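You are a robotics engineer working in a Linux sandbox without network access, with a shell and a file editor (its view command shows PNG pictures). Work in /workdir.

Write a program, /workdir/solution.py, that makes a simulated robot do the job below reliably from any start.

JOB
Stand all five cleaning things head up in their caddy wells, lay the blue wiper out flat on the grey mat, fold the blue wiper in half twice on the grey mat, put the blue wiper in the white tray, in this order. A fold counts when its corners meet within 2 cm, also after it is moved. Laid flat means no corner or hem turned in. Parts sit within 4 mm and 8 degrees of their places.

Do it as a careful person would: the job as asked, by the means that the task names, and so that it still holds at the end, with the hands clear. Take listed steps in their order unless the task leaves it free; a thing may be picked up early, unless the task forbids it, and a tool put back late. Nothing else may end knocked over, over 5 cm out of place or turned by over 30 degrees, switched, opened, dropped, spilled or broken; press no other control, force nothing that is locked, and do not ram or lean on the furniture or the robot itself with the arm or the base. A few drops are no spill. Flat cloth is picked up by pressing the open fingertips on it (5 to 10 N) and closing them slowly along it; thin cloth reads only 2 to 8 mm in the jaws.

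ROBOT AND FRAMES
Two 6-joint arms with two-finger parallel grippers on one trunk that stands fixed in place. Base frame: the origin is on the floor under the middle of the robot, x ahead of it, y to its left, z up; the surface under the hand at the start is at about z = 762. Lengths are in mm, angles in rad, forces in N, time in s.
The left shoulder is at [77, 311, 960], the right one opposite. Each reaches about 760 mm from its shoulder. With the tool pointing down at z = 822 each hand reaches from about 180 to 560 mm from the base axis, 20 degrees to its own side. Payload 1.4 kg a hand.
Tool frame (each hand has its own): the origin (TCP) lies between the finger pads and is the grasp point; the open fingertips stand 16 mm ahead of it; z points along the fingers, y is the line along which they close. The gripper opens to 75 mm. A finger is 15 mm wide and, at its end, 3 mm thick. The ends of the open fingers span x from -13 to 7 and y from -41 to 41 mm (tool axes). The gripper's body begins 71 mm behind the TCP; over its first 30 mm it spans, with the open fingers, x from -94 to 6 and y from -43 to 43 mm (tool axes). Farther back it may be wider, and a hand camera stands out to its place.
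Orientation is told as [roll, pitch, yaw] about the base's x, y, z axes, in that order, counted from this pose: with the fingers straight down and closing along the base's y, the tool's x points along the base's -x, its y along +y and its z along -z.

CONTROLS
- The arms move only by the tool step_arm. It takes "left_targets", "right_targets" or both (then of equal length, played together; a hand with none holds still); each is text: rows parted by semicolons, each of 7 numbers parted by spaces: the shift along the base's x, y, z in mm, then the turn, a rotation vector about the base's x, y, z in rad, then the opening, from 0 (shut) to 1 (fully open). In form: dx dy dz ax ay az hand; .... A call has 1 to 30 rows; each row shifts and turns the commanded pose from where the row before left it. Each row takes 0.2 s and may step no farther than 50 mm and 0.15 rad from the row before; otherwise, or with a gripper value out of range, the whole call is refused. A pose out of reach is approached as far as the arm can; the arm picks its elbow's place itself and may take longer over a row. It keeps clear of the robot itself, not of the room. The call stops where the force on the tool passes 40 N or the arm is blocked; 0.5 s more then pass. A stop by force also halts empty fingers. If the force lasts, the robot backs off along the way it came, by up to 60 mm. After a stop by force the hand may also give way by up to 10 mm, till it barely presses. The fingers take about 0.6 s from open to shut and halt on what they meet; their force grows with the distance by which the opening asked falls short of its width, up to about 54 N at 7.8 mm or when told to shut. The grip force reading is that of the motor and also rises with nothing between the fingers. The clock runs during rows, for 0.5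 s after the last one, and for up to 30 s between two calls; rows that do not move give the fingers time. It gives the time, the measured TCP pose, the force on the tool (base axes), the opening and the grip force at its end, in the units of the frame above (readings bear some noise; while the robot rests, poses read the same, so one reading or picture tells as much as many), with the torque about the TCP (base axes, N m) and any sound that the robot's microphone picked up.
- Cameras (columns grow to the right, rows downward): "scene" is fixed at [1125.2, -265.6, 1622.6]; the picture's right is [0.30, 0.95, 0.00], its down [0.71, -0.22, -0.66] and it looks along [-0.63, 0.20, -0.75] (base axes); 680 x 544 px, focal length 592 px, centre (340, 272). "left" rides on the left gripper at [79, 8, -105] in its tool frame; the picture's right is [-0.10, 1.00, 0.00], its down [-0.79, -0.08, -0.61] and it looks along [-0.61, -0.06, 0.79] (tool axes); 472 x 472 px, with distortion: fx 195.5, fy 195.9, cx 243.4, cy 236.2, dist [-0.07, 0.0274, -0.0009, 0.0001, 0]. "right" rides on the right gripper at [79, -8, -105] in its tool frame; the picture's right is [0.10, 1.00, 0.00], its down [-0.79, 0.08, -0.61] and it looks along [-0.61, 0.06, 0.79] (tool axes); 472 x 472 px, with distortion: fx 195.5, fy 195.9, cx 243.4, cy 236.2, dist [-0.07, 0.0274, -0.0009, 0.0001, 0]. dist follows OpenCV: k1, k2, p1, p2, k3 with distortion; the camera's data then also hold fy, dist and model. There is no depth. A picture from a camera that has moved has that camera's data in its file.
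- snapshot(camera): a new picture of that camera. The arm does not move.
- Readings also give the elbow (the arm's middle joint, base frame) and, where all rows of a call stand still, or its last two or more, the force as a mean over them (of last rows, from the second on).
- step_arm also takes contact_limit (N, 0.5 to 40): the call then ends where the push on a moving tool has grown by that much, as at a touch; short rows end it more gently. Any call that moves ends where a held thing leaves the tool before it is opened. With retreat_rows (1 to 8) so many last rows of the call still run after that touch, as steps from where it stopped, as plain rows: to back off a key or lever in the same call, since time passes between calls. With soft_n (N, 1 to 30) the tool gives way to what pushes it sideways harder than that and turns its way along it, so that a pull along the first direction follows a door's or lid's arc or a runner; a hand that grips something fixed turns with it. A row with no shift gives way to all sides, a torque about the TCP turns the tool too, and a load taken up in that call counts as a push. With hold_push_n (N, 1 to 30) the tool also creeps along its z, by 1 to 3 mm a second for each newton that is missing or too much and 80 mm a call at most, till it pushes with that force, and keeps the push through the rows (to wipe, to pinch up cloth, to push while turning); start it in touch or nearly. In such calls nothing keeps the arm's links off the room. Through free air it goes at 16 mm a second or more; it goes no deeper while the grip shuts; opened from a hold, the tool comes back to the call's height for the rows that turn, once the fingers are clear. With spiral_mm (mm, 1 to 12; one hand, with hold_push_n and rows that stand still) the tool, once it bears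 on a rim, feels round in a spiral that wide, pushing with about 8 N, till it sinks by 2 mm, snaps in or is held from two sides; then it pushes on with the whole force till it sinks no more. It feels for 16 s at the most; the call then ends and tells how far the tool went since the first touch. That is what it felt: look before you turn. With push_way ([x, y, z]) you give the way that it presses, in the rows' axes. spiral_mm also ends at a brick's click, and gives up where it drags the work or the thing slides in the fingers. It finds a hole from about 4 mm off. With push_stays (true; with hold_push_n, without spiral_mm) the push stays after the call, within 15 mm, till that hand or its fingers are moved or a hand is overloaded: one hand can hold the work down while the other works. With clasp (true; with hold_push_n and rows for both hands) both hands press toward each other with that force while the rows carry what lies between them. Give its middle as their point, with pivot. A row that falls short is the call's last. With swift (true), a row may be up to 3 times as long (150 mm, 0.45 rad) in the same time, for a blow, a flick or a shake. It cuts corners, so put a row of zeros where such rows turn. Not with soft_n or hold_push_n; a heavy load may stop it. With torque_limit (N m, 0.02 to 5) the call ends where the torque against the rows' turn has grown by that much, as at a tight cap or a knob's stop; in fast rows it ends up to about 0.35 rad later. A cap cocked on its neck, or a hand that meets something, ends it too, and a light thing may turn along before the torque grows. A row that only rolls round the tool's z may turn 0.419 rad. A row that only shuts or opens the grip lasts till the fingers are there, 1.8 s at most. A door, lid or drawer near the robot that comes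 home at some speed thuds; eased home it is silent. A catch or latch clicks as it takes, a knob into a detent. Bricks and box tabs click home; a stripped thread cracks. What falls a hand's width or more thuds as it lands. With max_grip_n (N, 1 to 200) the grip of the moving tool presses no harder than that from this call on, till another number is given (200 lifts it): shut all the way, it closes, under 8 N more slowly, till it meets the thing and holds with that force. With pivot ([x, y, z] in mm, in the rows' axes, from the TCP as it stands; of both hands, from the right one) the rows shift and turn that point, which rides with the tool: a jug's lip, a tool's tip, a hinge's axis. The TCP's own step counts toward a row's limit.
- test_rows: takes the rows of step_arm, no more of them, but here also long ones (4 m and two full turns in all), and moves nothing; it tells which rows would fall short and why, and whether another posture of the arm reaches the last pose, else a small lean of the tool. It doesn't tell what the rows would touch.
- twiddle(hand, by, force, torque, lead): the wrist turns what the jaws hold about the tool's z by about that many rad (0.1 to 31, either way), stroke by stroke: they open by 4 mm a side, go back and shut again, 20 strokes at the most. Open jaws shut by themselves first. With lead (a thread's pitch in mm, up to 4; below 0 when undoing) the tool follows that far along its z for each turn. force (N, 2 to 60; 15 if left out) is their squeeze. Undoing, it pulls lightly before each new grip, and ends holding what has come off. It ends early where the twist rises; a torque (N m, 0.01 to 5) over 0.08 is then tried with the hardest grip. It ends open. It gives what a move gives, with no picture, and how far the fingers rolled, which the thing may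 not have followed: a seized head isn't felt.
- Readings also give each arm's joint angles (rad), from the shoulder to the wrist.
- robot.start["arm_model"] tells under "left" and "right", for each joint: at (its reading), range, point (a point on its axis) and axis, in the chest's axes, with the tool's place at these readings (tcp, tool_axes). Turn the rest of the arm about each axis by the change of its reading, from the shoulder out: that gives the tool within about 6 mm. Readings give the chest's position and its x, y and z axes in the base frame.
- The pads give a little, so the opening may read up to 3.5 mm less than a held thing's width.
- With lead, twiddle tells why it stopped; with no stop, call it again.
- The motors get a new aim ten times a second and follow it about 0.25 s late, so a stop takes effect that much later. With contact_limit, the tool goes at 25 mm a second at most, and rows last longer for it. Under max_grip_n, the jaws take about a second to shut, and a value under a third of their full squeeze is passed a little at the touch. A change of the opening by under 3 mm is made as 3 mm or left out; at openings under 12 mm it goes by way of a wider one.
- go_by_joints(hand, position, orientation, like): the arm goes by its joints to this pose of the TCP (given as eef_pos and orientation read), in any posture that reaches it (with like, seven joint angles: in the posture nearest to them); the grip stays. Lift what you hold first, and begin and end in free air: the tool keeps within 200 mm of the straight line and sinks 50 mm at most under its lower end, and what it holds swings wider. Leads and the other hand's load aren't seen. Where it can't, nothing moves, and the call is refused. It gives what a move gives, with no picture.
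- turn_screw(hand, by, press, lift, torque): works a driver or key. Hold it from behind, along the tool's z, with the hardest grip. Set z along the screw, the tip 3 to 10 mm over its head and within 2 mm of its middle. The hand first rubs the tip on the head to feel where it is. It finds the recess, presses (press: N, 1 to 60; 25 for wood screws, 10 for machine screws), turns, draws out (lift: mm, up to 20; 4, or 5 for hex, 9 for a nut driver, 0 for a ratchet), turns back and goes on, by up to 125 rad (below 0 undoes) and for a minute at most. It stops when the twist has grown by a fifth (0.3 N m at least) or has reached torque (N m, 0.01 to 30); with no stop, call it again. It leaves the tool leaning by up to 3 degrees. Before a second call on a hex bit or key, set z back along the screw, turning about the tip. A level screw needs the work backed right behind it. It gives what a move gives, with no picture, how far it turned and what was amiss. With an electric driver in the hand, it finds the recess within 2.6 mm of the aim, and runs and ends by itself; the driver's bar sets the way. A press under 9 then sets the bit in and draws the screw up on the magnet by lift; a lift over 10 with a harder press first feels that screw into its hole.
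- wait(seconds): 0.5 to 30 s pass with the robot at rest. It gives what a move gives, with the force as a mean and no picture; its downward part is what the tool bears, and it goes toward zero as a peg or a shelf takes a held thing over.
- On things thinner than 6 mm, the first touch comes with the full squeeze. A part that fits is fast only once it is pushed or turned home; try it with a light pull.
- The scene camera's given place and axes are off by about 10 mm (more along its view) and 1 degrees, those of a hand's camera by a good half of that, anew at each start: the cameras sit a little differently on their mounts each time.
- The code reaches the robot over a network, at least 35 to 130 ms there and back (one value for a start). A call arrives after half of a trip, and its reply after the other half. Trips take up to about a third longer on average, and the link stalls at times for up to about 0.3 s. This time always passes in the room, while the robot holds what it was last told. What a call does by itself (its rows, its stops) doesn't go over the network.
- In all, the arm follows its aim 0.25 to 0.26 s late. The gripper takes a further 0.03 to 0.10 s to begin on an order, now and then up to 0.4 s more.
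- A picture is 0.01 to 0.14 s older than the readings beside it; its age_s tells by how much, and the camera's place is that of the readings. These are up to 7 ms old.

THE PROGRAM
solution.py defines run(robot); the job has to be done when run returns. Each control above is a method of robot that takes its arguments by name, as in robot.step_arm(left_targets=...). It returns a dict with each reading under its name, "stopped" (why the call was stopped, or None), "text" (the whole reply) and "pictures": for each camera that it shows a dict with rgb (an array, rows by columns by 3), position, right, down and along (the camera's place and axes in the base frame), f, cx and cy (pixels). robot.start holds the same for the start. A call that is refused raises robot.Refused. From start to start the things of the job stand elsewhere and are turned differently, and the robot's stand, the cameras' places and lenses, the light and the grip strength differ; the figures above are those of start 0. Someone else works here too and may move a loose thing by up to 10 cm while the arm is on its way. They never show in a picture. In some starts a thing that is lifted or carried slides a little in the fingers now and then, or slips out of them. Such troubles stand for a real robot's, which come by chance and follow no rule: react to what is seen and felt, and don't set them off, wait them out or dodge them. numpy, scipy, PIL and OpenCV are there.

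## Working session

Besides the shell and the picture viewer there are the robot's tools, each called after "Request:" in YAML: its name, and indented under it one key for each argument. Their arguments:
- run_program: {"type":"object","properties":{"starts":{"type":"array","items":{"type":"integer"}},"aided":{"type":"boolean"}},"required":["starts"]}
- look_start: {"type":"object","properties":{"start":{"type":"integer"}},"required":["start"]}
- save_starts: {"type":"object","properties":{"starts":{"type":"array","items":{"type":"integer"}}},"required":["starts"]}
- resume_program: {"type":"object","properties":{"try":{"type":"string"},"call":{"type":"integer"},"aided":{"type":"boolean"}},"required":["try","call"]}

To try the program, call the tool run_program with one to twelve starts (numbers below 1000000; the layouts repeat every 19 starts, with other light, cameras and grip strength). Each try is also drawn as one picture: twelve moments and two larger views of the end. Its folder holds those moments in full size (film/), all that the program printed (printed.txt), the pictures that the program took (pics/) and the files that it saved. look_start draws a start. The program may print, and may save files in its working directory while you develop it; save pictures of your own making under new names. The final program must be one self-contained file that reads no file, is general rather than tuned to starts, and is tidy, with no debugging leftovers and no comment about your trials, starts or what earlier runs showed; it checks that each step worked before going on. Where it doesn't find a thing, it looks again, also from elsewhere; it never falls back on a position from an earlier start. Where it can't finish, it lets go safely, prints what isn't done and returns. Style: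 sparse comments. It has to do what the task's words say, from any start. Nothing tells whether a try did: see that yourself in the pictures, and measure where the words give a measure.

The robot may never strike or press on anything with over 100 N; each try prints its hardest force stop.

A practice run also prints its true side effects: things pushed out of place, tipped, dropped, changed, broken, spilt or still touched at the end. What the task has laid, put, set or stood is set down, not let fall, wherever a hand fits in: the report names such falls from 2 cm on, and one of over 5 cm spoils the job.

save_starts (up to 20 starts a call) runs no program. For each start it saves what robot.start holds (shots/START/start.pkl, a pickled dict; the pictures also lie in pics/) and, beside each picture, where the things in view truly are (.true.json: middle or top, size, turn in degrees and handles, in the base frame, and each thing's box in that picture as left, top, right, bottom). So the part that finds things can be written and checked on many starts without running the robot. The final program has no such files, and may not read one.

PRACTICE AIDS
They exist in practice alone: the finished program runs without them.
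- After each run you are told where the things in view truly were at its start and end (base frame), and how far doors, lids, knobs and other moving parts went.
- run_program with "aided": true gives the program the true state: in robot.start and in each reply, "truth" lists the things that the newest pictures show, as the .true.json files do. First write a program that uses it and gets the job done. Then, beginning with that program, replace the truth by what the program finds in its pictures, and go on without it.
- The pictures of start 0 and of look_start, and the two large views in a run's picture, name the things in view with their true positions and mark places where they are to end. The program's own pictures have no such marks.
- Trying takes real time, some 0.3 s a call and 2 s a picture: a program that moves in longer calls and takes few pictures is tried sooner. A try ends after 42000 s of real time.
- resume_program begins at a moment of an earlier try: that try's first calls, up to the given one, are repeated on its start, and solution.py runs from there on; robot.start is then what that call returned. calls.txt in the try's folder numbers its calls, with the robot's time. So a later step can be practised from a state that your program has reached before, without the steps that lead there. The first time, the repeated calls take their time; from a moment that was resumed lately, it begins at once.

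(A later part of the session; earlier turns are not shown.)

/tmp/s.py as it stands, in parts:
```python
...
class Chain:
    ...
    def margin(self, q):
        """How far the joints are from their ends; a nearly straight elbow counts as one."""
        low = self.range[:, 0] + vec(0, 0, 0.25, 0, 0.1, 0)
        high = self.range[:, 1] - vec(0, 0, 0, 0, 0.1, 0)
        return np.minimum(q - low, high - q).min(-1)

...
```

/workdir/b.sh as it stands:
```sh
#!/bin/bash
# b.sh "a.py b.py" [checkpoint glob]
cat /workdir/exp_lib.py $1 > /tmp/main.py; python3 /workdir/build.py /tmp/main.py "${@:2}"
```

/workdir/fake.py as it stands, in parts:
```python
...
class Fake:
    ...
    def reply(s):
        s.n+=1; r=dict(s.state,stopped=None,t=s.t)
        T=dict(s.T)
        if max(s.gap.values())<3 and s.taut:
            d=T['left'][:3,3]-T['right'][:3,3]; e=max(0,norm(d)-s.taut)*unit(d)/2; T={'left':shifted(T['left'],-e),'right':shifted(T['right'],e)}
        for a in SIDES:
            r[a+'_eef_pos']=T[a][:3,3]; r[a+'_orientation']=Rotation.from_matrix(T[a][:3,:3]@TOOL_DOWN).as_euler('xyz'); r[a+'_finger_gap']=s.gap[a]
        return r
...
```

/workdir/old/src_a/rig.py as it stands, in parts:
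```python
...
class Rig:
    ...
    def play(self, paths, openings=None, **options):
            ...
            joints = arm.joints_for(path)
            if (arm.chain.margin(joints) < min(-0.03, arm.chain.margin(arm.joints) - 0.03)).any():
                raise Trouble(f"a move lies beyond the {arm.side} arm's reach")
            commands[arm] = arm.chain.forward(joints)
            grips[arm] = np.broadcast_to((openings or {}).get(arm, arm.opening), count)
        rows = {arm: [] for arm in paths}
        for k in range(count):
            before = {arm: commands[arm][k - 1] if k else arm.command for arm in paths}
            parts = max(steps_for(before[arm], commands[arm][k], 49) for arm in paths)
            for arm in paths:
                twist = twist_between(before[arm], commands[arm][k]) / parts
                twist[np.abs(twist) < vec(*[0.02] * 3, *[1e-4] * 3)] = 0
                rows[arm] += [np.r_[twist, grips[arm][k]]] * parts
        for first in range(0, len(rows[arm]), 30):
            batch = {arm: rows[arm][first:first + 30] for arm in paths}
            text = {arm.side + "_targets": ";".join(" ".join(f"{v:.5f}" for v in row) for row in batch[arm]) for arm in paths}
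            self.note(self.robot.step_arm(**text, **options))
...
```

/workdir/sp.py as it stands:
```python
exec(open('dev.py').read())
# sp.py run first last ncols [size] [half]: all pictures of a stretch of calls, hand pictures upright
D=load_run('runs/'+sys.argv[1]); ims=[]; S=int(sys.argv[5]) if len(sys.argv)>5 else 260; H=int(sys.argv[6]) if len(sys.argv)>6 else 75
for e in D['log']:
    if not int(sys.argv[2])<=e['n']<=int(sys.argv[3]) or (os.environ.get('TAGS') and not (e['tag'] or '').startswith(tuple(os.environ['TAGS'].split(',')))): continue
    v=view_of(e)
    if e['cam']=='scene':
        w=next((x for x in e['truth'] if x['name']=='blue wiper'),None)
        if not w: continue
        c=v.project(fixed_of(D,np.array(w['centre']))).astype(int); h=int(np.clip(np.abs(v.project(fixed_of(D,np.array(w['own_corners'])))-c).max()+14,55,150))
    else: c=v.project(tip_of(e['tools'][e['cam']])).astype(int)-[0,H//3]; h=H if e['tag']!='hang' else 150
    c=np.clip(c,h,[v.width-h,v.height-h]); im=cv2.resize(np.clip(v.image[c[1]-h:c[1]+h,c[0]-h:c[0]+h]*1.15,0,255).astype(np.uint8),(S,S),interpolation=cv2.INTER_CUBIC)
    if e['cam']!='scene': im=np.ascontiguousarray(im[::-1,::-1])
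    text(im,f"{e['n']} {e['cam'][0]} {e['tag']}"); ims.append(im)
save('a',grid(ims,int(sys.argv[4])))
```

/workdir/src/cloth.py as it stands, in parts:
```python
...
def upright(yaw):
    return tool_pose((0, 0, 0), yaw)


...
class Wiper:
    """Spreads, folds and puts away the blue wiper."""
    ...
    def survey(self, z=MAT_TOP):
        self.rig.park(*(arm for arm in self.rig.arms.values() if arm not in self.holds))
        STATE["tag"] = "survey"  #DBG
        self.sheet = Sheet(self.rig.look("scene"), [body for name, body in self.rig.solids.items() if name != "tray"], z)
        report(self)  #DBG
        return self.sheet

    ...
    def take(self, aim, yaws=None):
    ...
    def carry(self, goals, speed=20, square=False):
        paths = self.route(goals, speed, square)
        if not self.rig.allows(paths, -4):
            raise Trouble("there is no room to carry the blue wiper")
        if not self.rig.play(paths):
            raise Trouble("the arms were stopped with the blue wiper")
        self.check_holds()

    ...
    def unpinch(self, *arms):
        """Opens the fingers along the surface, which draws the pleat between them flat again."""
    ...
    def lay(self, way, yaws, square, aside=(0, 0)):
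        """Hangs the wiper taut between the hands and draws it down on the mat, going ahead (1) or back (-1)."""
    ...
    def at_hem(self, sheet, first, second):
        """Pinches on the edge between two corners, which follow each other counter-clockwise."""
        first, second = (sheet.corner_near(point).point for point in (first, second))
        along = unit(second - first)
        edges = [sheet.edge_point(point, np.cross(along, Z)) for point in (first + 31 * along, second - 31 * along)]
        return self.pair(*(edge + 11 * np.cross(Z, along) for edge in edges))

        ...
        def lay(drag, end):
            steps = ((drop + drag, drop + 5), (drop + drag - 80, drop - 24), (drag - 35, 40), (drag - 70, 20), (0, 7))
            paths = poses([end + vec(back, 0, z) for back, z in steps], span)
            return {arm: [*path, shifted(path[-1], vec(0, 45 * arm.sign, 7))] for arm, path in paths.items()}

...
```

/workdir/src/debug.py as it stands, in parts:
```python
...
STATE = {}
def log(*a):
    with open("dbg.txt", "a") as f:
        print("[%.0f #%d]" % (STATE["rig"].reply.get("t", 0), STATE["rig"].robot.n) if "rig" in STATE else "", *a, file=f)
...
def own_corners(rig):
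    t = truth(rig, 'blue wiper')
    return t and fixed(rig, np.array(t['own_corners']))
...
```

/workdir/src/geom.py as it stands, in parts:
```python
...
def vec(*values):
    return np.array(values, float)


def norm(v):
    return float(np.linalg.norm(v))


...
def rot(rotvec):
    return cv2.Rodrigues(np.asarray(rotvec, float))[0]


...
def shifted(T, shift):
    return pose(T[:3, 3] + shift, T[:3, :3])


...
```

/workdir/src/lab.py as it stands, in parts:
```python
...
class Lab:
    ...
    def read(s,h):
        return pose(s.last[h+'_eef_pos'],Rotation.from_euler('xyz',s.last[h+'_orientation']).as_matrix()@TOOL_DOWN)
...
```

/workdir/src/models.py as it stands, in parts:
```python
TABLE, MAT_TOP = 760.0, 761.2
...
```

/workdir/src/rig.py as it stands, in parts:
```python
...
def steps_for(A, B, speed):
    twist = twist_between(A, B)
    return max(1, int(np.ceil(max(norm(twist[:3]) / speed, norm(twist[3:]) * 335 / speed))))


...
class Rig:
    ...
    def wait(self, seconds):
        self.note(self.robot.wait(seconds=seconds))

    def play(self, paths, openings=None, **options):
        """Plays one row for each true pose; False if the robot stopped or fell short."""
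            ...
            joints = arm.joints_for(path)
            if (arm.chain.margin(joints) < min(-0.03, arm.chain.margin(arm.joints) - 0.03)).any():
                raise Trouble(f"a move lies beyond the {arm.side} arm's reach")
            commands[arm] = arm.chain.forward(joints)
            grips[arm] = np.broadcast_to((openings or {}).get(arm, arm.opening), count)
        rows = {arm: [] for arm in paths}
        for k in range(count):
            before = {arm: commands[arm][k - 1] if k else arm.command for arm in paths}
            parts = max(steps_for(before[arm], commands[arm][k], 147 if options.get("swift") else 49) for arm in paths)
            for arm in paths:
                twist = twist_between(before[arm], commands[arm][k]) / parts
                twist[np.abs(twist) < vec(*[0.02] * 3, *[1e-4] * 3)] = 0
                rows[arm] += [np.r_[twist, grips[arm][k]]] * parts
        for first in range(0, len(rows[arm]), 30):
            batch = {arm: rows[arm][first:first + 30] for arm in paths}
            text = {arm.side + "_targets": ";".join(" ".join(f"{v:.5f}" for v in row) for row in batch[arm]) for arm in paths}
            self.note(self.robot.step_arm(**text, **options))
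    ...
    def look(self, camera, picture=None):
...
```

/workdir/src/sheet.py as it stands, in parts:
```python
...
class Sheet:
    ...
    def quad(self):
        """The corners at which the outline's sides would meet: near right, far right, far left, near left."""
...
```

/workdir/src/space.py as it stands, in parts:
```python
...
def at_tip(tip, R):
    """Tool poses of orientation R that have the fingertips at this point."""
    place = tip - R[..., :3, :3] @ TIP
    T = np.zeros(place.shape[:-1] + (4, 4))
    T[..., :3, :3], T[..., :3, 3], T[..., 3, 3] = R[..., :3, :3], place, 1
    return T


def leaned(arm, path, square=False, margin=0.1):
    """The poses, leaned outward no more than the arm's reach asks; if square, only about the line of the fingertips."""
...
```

View /workdir/v/a.png

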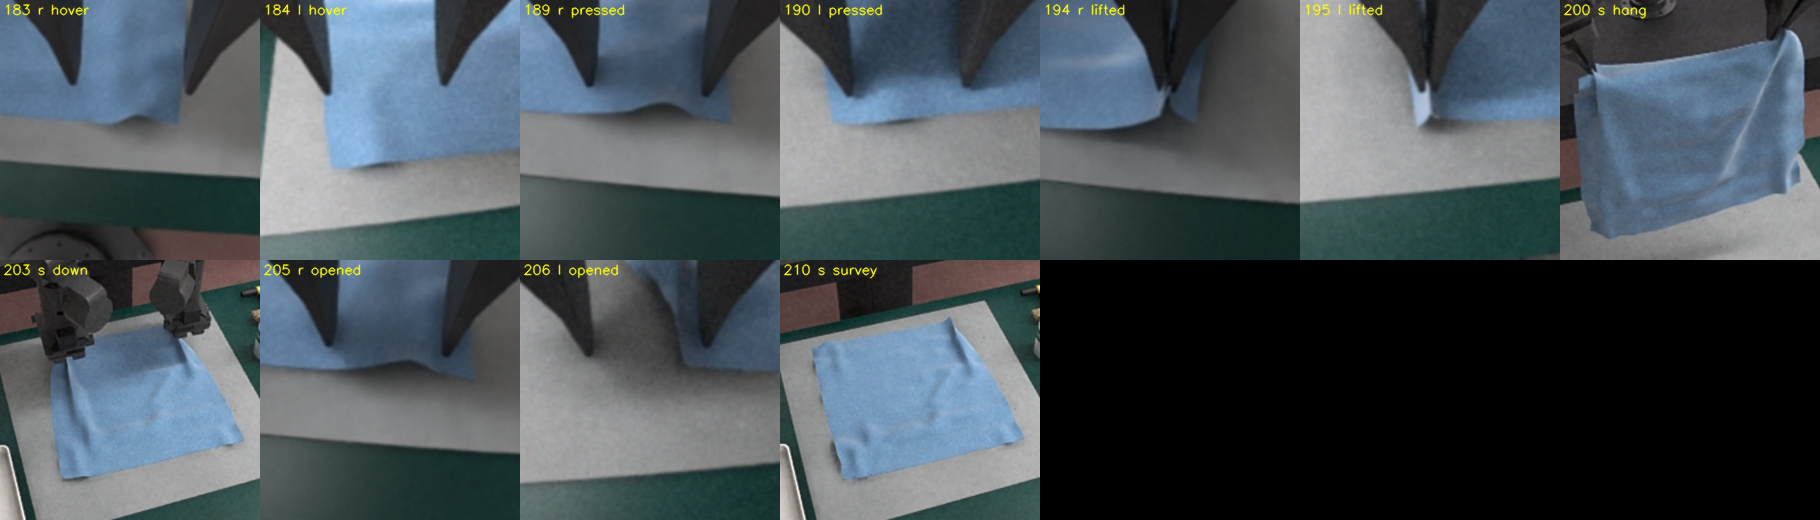

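```bash
cd /workdir
ls runs/052_start2/cp_* runs/052_start8/cp_* | tr '\n' ' '; python3 - <<'EOF'
s=open('src/rig.py').read()
s=s.replace("parts = max(steps_for(before[arm], commands[arm][k], 49) for arm in paths)","parts = max(steps_for(before[arm], commands[arm][k], 147 if options.get(\"swift\") else 49) for arm in paths)")
open('src/rig.py','w').write(s)
EOF
cat > exp_k.py <<'EOF'
def hang(w, tag):
    STATE['tag'] = 'hang'; w.rig.wait(1.5); w.rig.look('scene'); c = own_corners(w.rig); m = (w.left.tip + w.right.tip) / 2
    log('NOTE', tag, (c - m).round().astype(int).tolist(), w.left.gap, w.right.gap)
def shake(w, way, sizes):
    rig = w.rig
    paths = {arm: leaned(arm, [shifted(arm.aim, s * way) for s in sizes], True) for arm in w.holds}
    t = rig.reply['t']; ok = rig.play(paths, swift=True); log('NOTE shook', ok, round(rig.reply['t'] - t, 1), len(sizes))
def main(rig):
    w = Wiper(rig); w.survey(); q = w.sheet.quad(); yaws = {w.right: 0.0, w.left: 0.0}
    w.take(lambda sheet: w.at_hem(sheet, q[1], q[2]), yaws)
    span, middle = norm(w.left.tip - w.right.tip), vec(400, w.mat[1] - 15, MAT_TOP)
    poses = lambda spots: {arm: [at_tip(spot + arm.sign * span / 2 * Y, rot(-arm.sign * 0.25 * X) @ upright(0)[:3, :3]) for spot in spots] for arm in yaws}
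    w.carry(poses([middle + vec(50, 0, 200), middle + 320 * Z]), 25, True); hang(w, 'first')
    for a in (25, 45, 65):
        shake(w, X, a * vec(0.5, -1, 1, -1, 1, -1, 1, -0.7, 0.4, -0.2, 0)); hang(w, 'x%d' % a)
    w.lay(1, yaws, True); w.unpinch(); w.survey()
EOF
./b.sh exp_k.py 'runs/052_start8/cp_0123*'
```

```text
runs/052_start2/cp_0053_cal.pkl runs/052_start2/cp_0054_spread.pkl runs/052_start2/cp_0081_spread.pkl runs/052_start2/cp_0118_spread.pkl runs/052_start2/cp_0146_spread.pkl runs/052_start2/cp_0171_spread.pkl runs/052_start2/cp_0188_spread.pkl runs/052_start2/cp_0225_spread.pkl runs/052_start8/cp_0053_cal.pkl runs/052_start8/cp_0054_spread.pkl runs/052_start8/cp_0094_spread.pkl runs/052_start8/cp_0123_spread.pkl runs/052_start8/cp_0150_spread.pkl runs/052_start8/cp_0188_spread.pkl runs/052_start8/cp_0225_spread.pkl runs/052_start8/cp_0249_spread.pkl resume from ['runs/052_start8/cp_0123_spread.pkl']
```

Request:
resume_program:
  try: "052_start8"
  call: 123
  aided: true

```text
start 8: the program ran to its end; ended at 253 s after 42 calls; force stops 0; side effects: none; picture: runs/053_start8/film.png
truly, at the start (base frame, mm): cleaning caddy middle [611.0, 398.0, 778.0], turned -58.0 degrees; alcohol dispenser middle [416.0, 303.0, 806.0], turned -81.0 degrees; swab tube middle [417.0, 563.0, 803.0], turned -175.0 degrees; flux pen middle [265.0, 374.0, 767.0], turned 3.0 degrees; board brush middle [339.0, 380.0, 776.0], turned 4.0 degrees; cleaning gel bottle middle [345.0, 492.0, 804.0], turned 33.0 degrees; blue wiper middle [346.0, -326.0, 778.0], its own corners [[289.0, -260.0, 761.0], [323.0, -385.0, 763.0], [345.0, -394.0, 788.0], [391.0, -211.0, 761.0]], 28% lying open; grey mat top [455.0, 50.0, 762.0], turned -90.0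 degrees; wiper tray top [631.0, -288.0, 764.0], turned -89.0 degrees
truly, at the end (base frame, mm): cleaning caddy middle [611.0, 398.0, 778.0], turned -58.0 degrees; alcohol dispenser middle [416.0, 303.0, 806.0], turned -81.0 degrees; swab tube middle [417.0, 563.0, 803.0], turned -175.0 degrees; flux pen middle [265.0, 374.0, 767.0], turned 3.0 degrees; board brush middle [339.0, 380.0, 776.0], turned 4.0 degrees; cleaning gel bottle middle [345.0, 492.0, 804.0], turned 33.0 degrees; blue wiper middle [443.0, 38.0, 764.0], its own corners [[593.0, 178.0, 763.0], [305.0, 181.0, 768.0], [296.0, -108.0, 763.0], [581.0, -111.0, 764.0]], 97% lying open; grey mat top [455.0, 50.0, 762.0], turned -90.0 degrees; wiper tray top [631.0, -288.0, 764.0], turned -89.0 degrees
```

```bash
cd /workdir; grep -h "NOTE\|SURVEY\|stopped\|Trouble\|Error" runs/053_start8/dbg.txt | cut -c1-220; rm -f v/a.png; TAGS=hang,survey python3 sp.py 053_start8 0 999 4 400
```

```text
[188 #124] SURVEY open 0.93 area 0.96 misfit [ 9.  9.  4. 12.  4. 26.] quad [285. 288. 289. 287.] D [259. 410. 290. 253. 347. 274.] z [2. 2. 2. 5.] top 775.0
[212 #141] NOTE first [[16, 101, -9], [3, 122, -249], [-8, -148, -247], [-2, -109, -10]] 1.6 1.8
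[214 #142] NOTE shook True 2.8 11
[216 #144] NOTE x25 [[14, 100, -8], [4, 122, -248], [-6, -148, -247], [0, -108, -11]] 1.6 1.8
[219 #145] NOTE shook True 2.9 11
[221 #147] NOTE x45 [[14, 97, -8], [2, 121, -249], [-4, -143, -247], [0, -104, -12]] 1.6 1.8
[224 #148] NOTE shook True 3.2 11
[226 #150] NOTE x65 [[12, 98, -11], [-3, 115, -256], [5, -141, -243], [1, -105, -9]] 1.6 1.8
[253 #165] SURVEY open 0.97 area 0.98 misfit [8. 6. 7. 4. 3. 5.] quad [292. 293. 288. 286.] D [288. 412. 289. 289. 402. 285.] z [2. 7. 2. 3.] top 772.0
```

View /workdir/v/a.png

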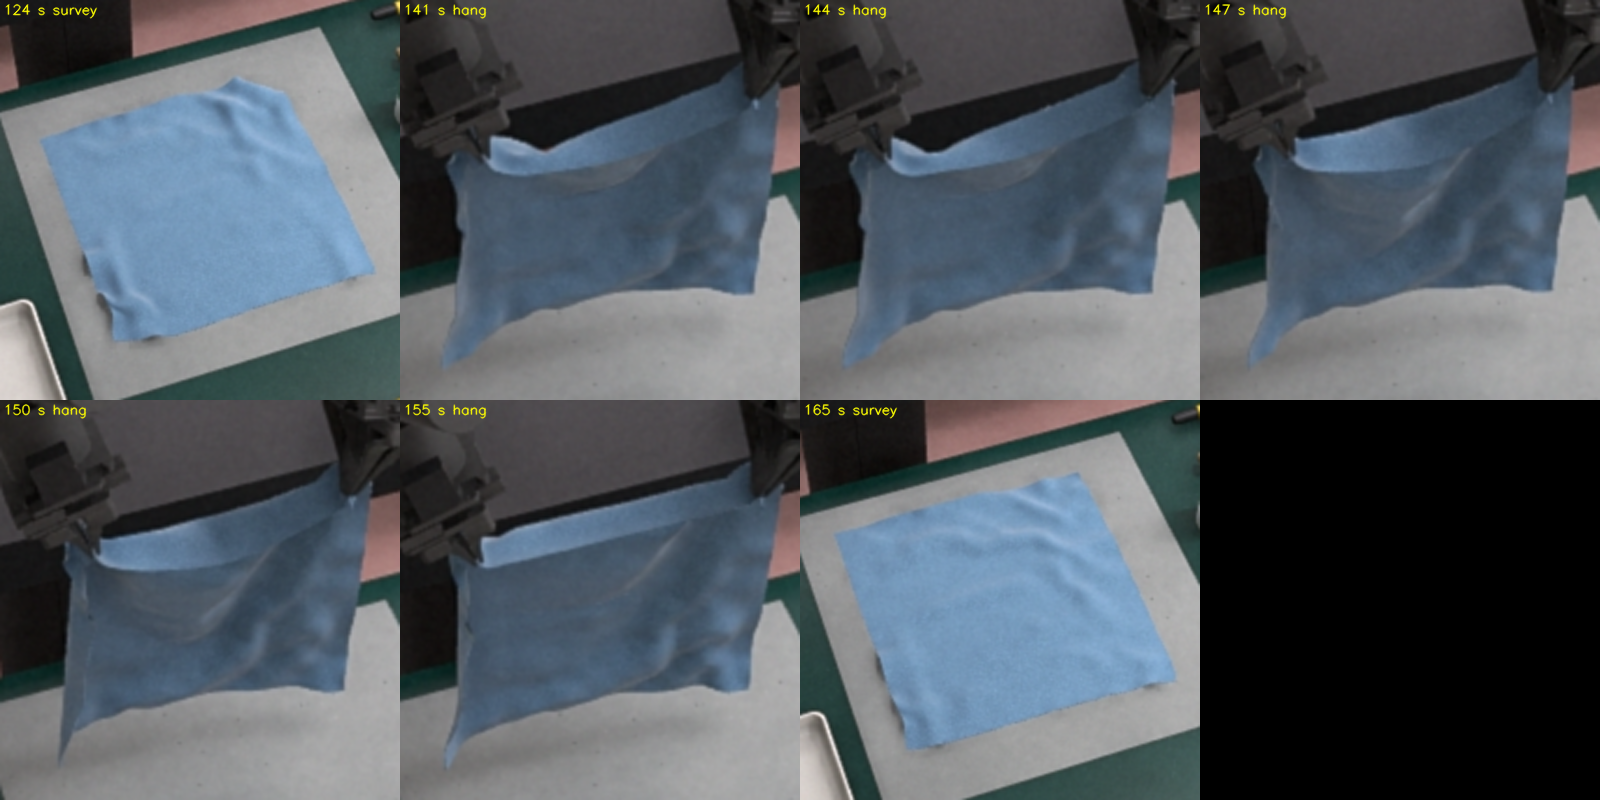

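```bash
cd /workdir && wc -l src/*.py *.py
```

```text
   143 src/arm.py
   115 src/cam.py
   463 src/cloth.py
    83 src/debug.py
    78 src/geom.py
    86 src/kin.py
    32 src/lab.py
    37 src/models.py
   261 src/rig.py
   167 src/shape.py
    95 src/sheet.py
    51 src/space.py
    16 an1.py
    20 an2.py
    10 an3.py
     6 an4.py
     9 an5.py
    11 build.py
    71 dev.py
     3 exp_a.py
    10 exp_c.py
     6 exp_i.py
    16 exp_k.py
    28 exp_lib.py
    30 exp_s.py
    53 fake.py
    12 mont.py
     8 sc.py
    14 sh.py
    10 show.py
  1645 solution.py
    15 sp.py
    18 sq.py
    20 sv.py
  3642 total
```

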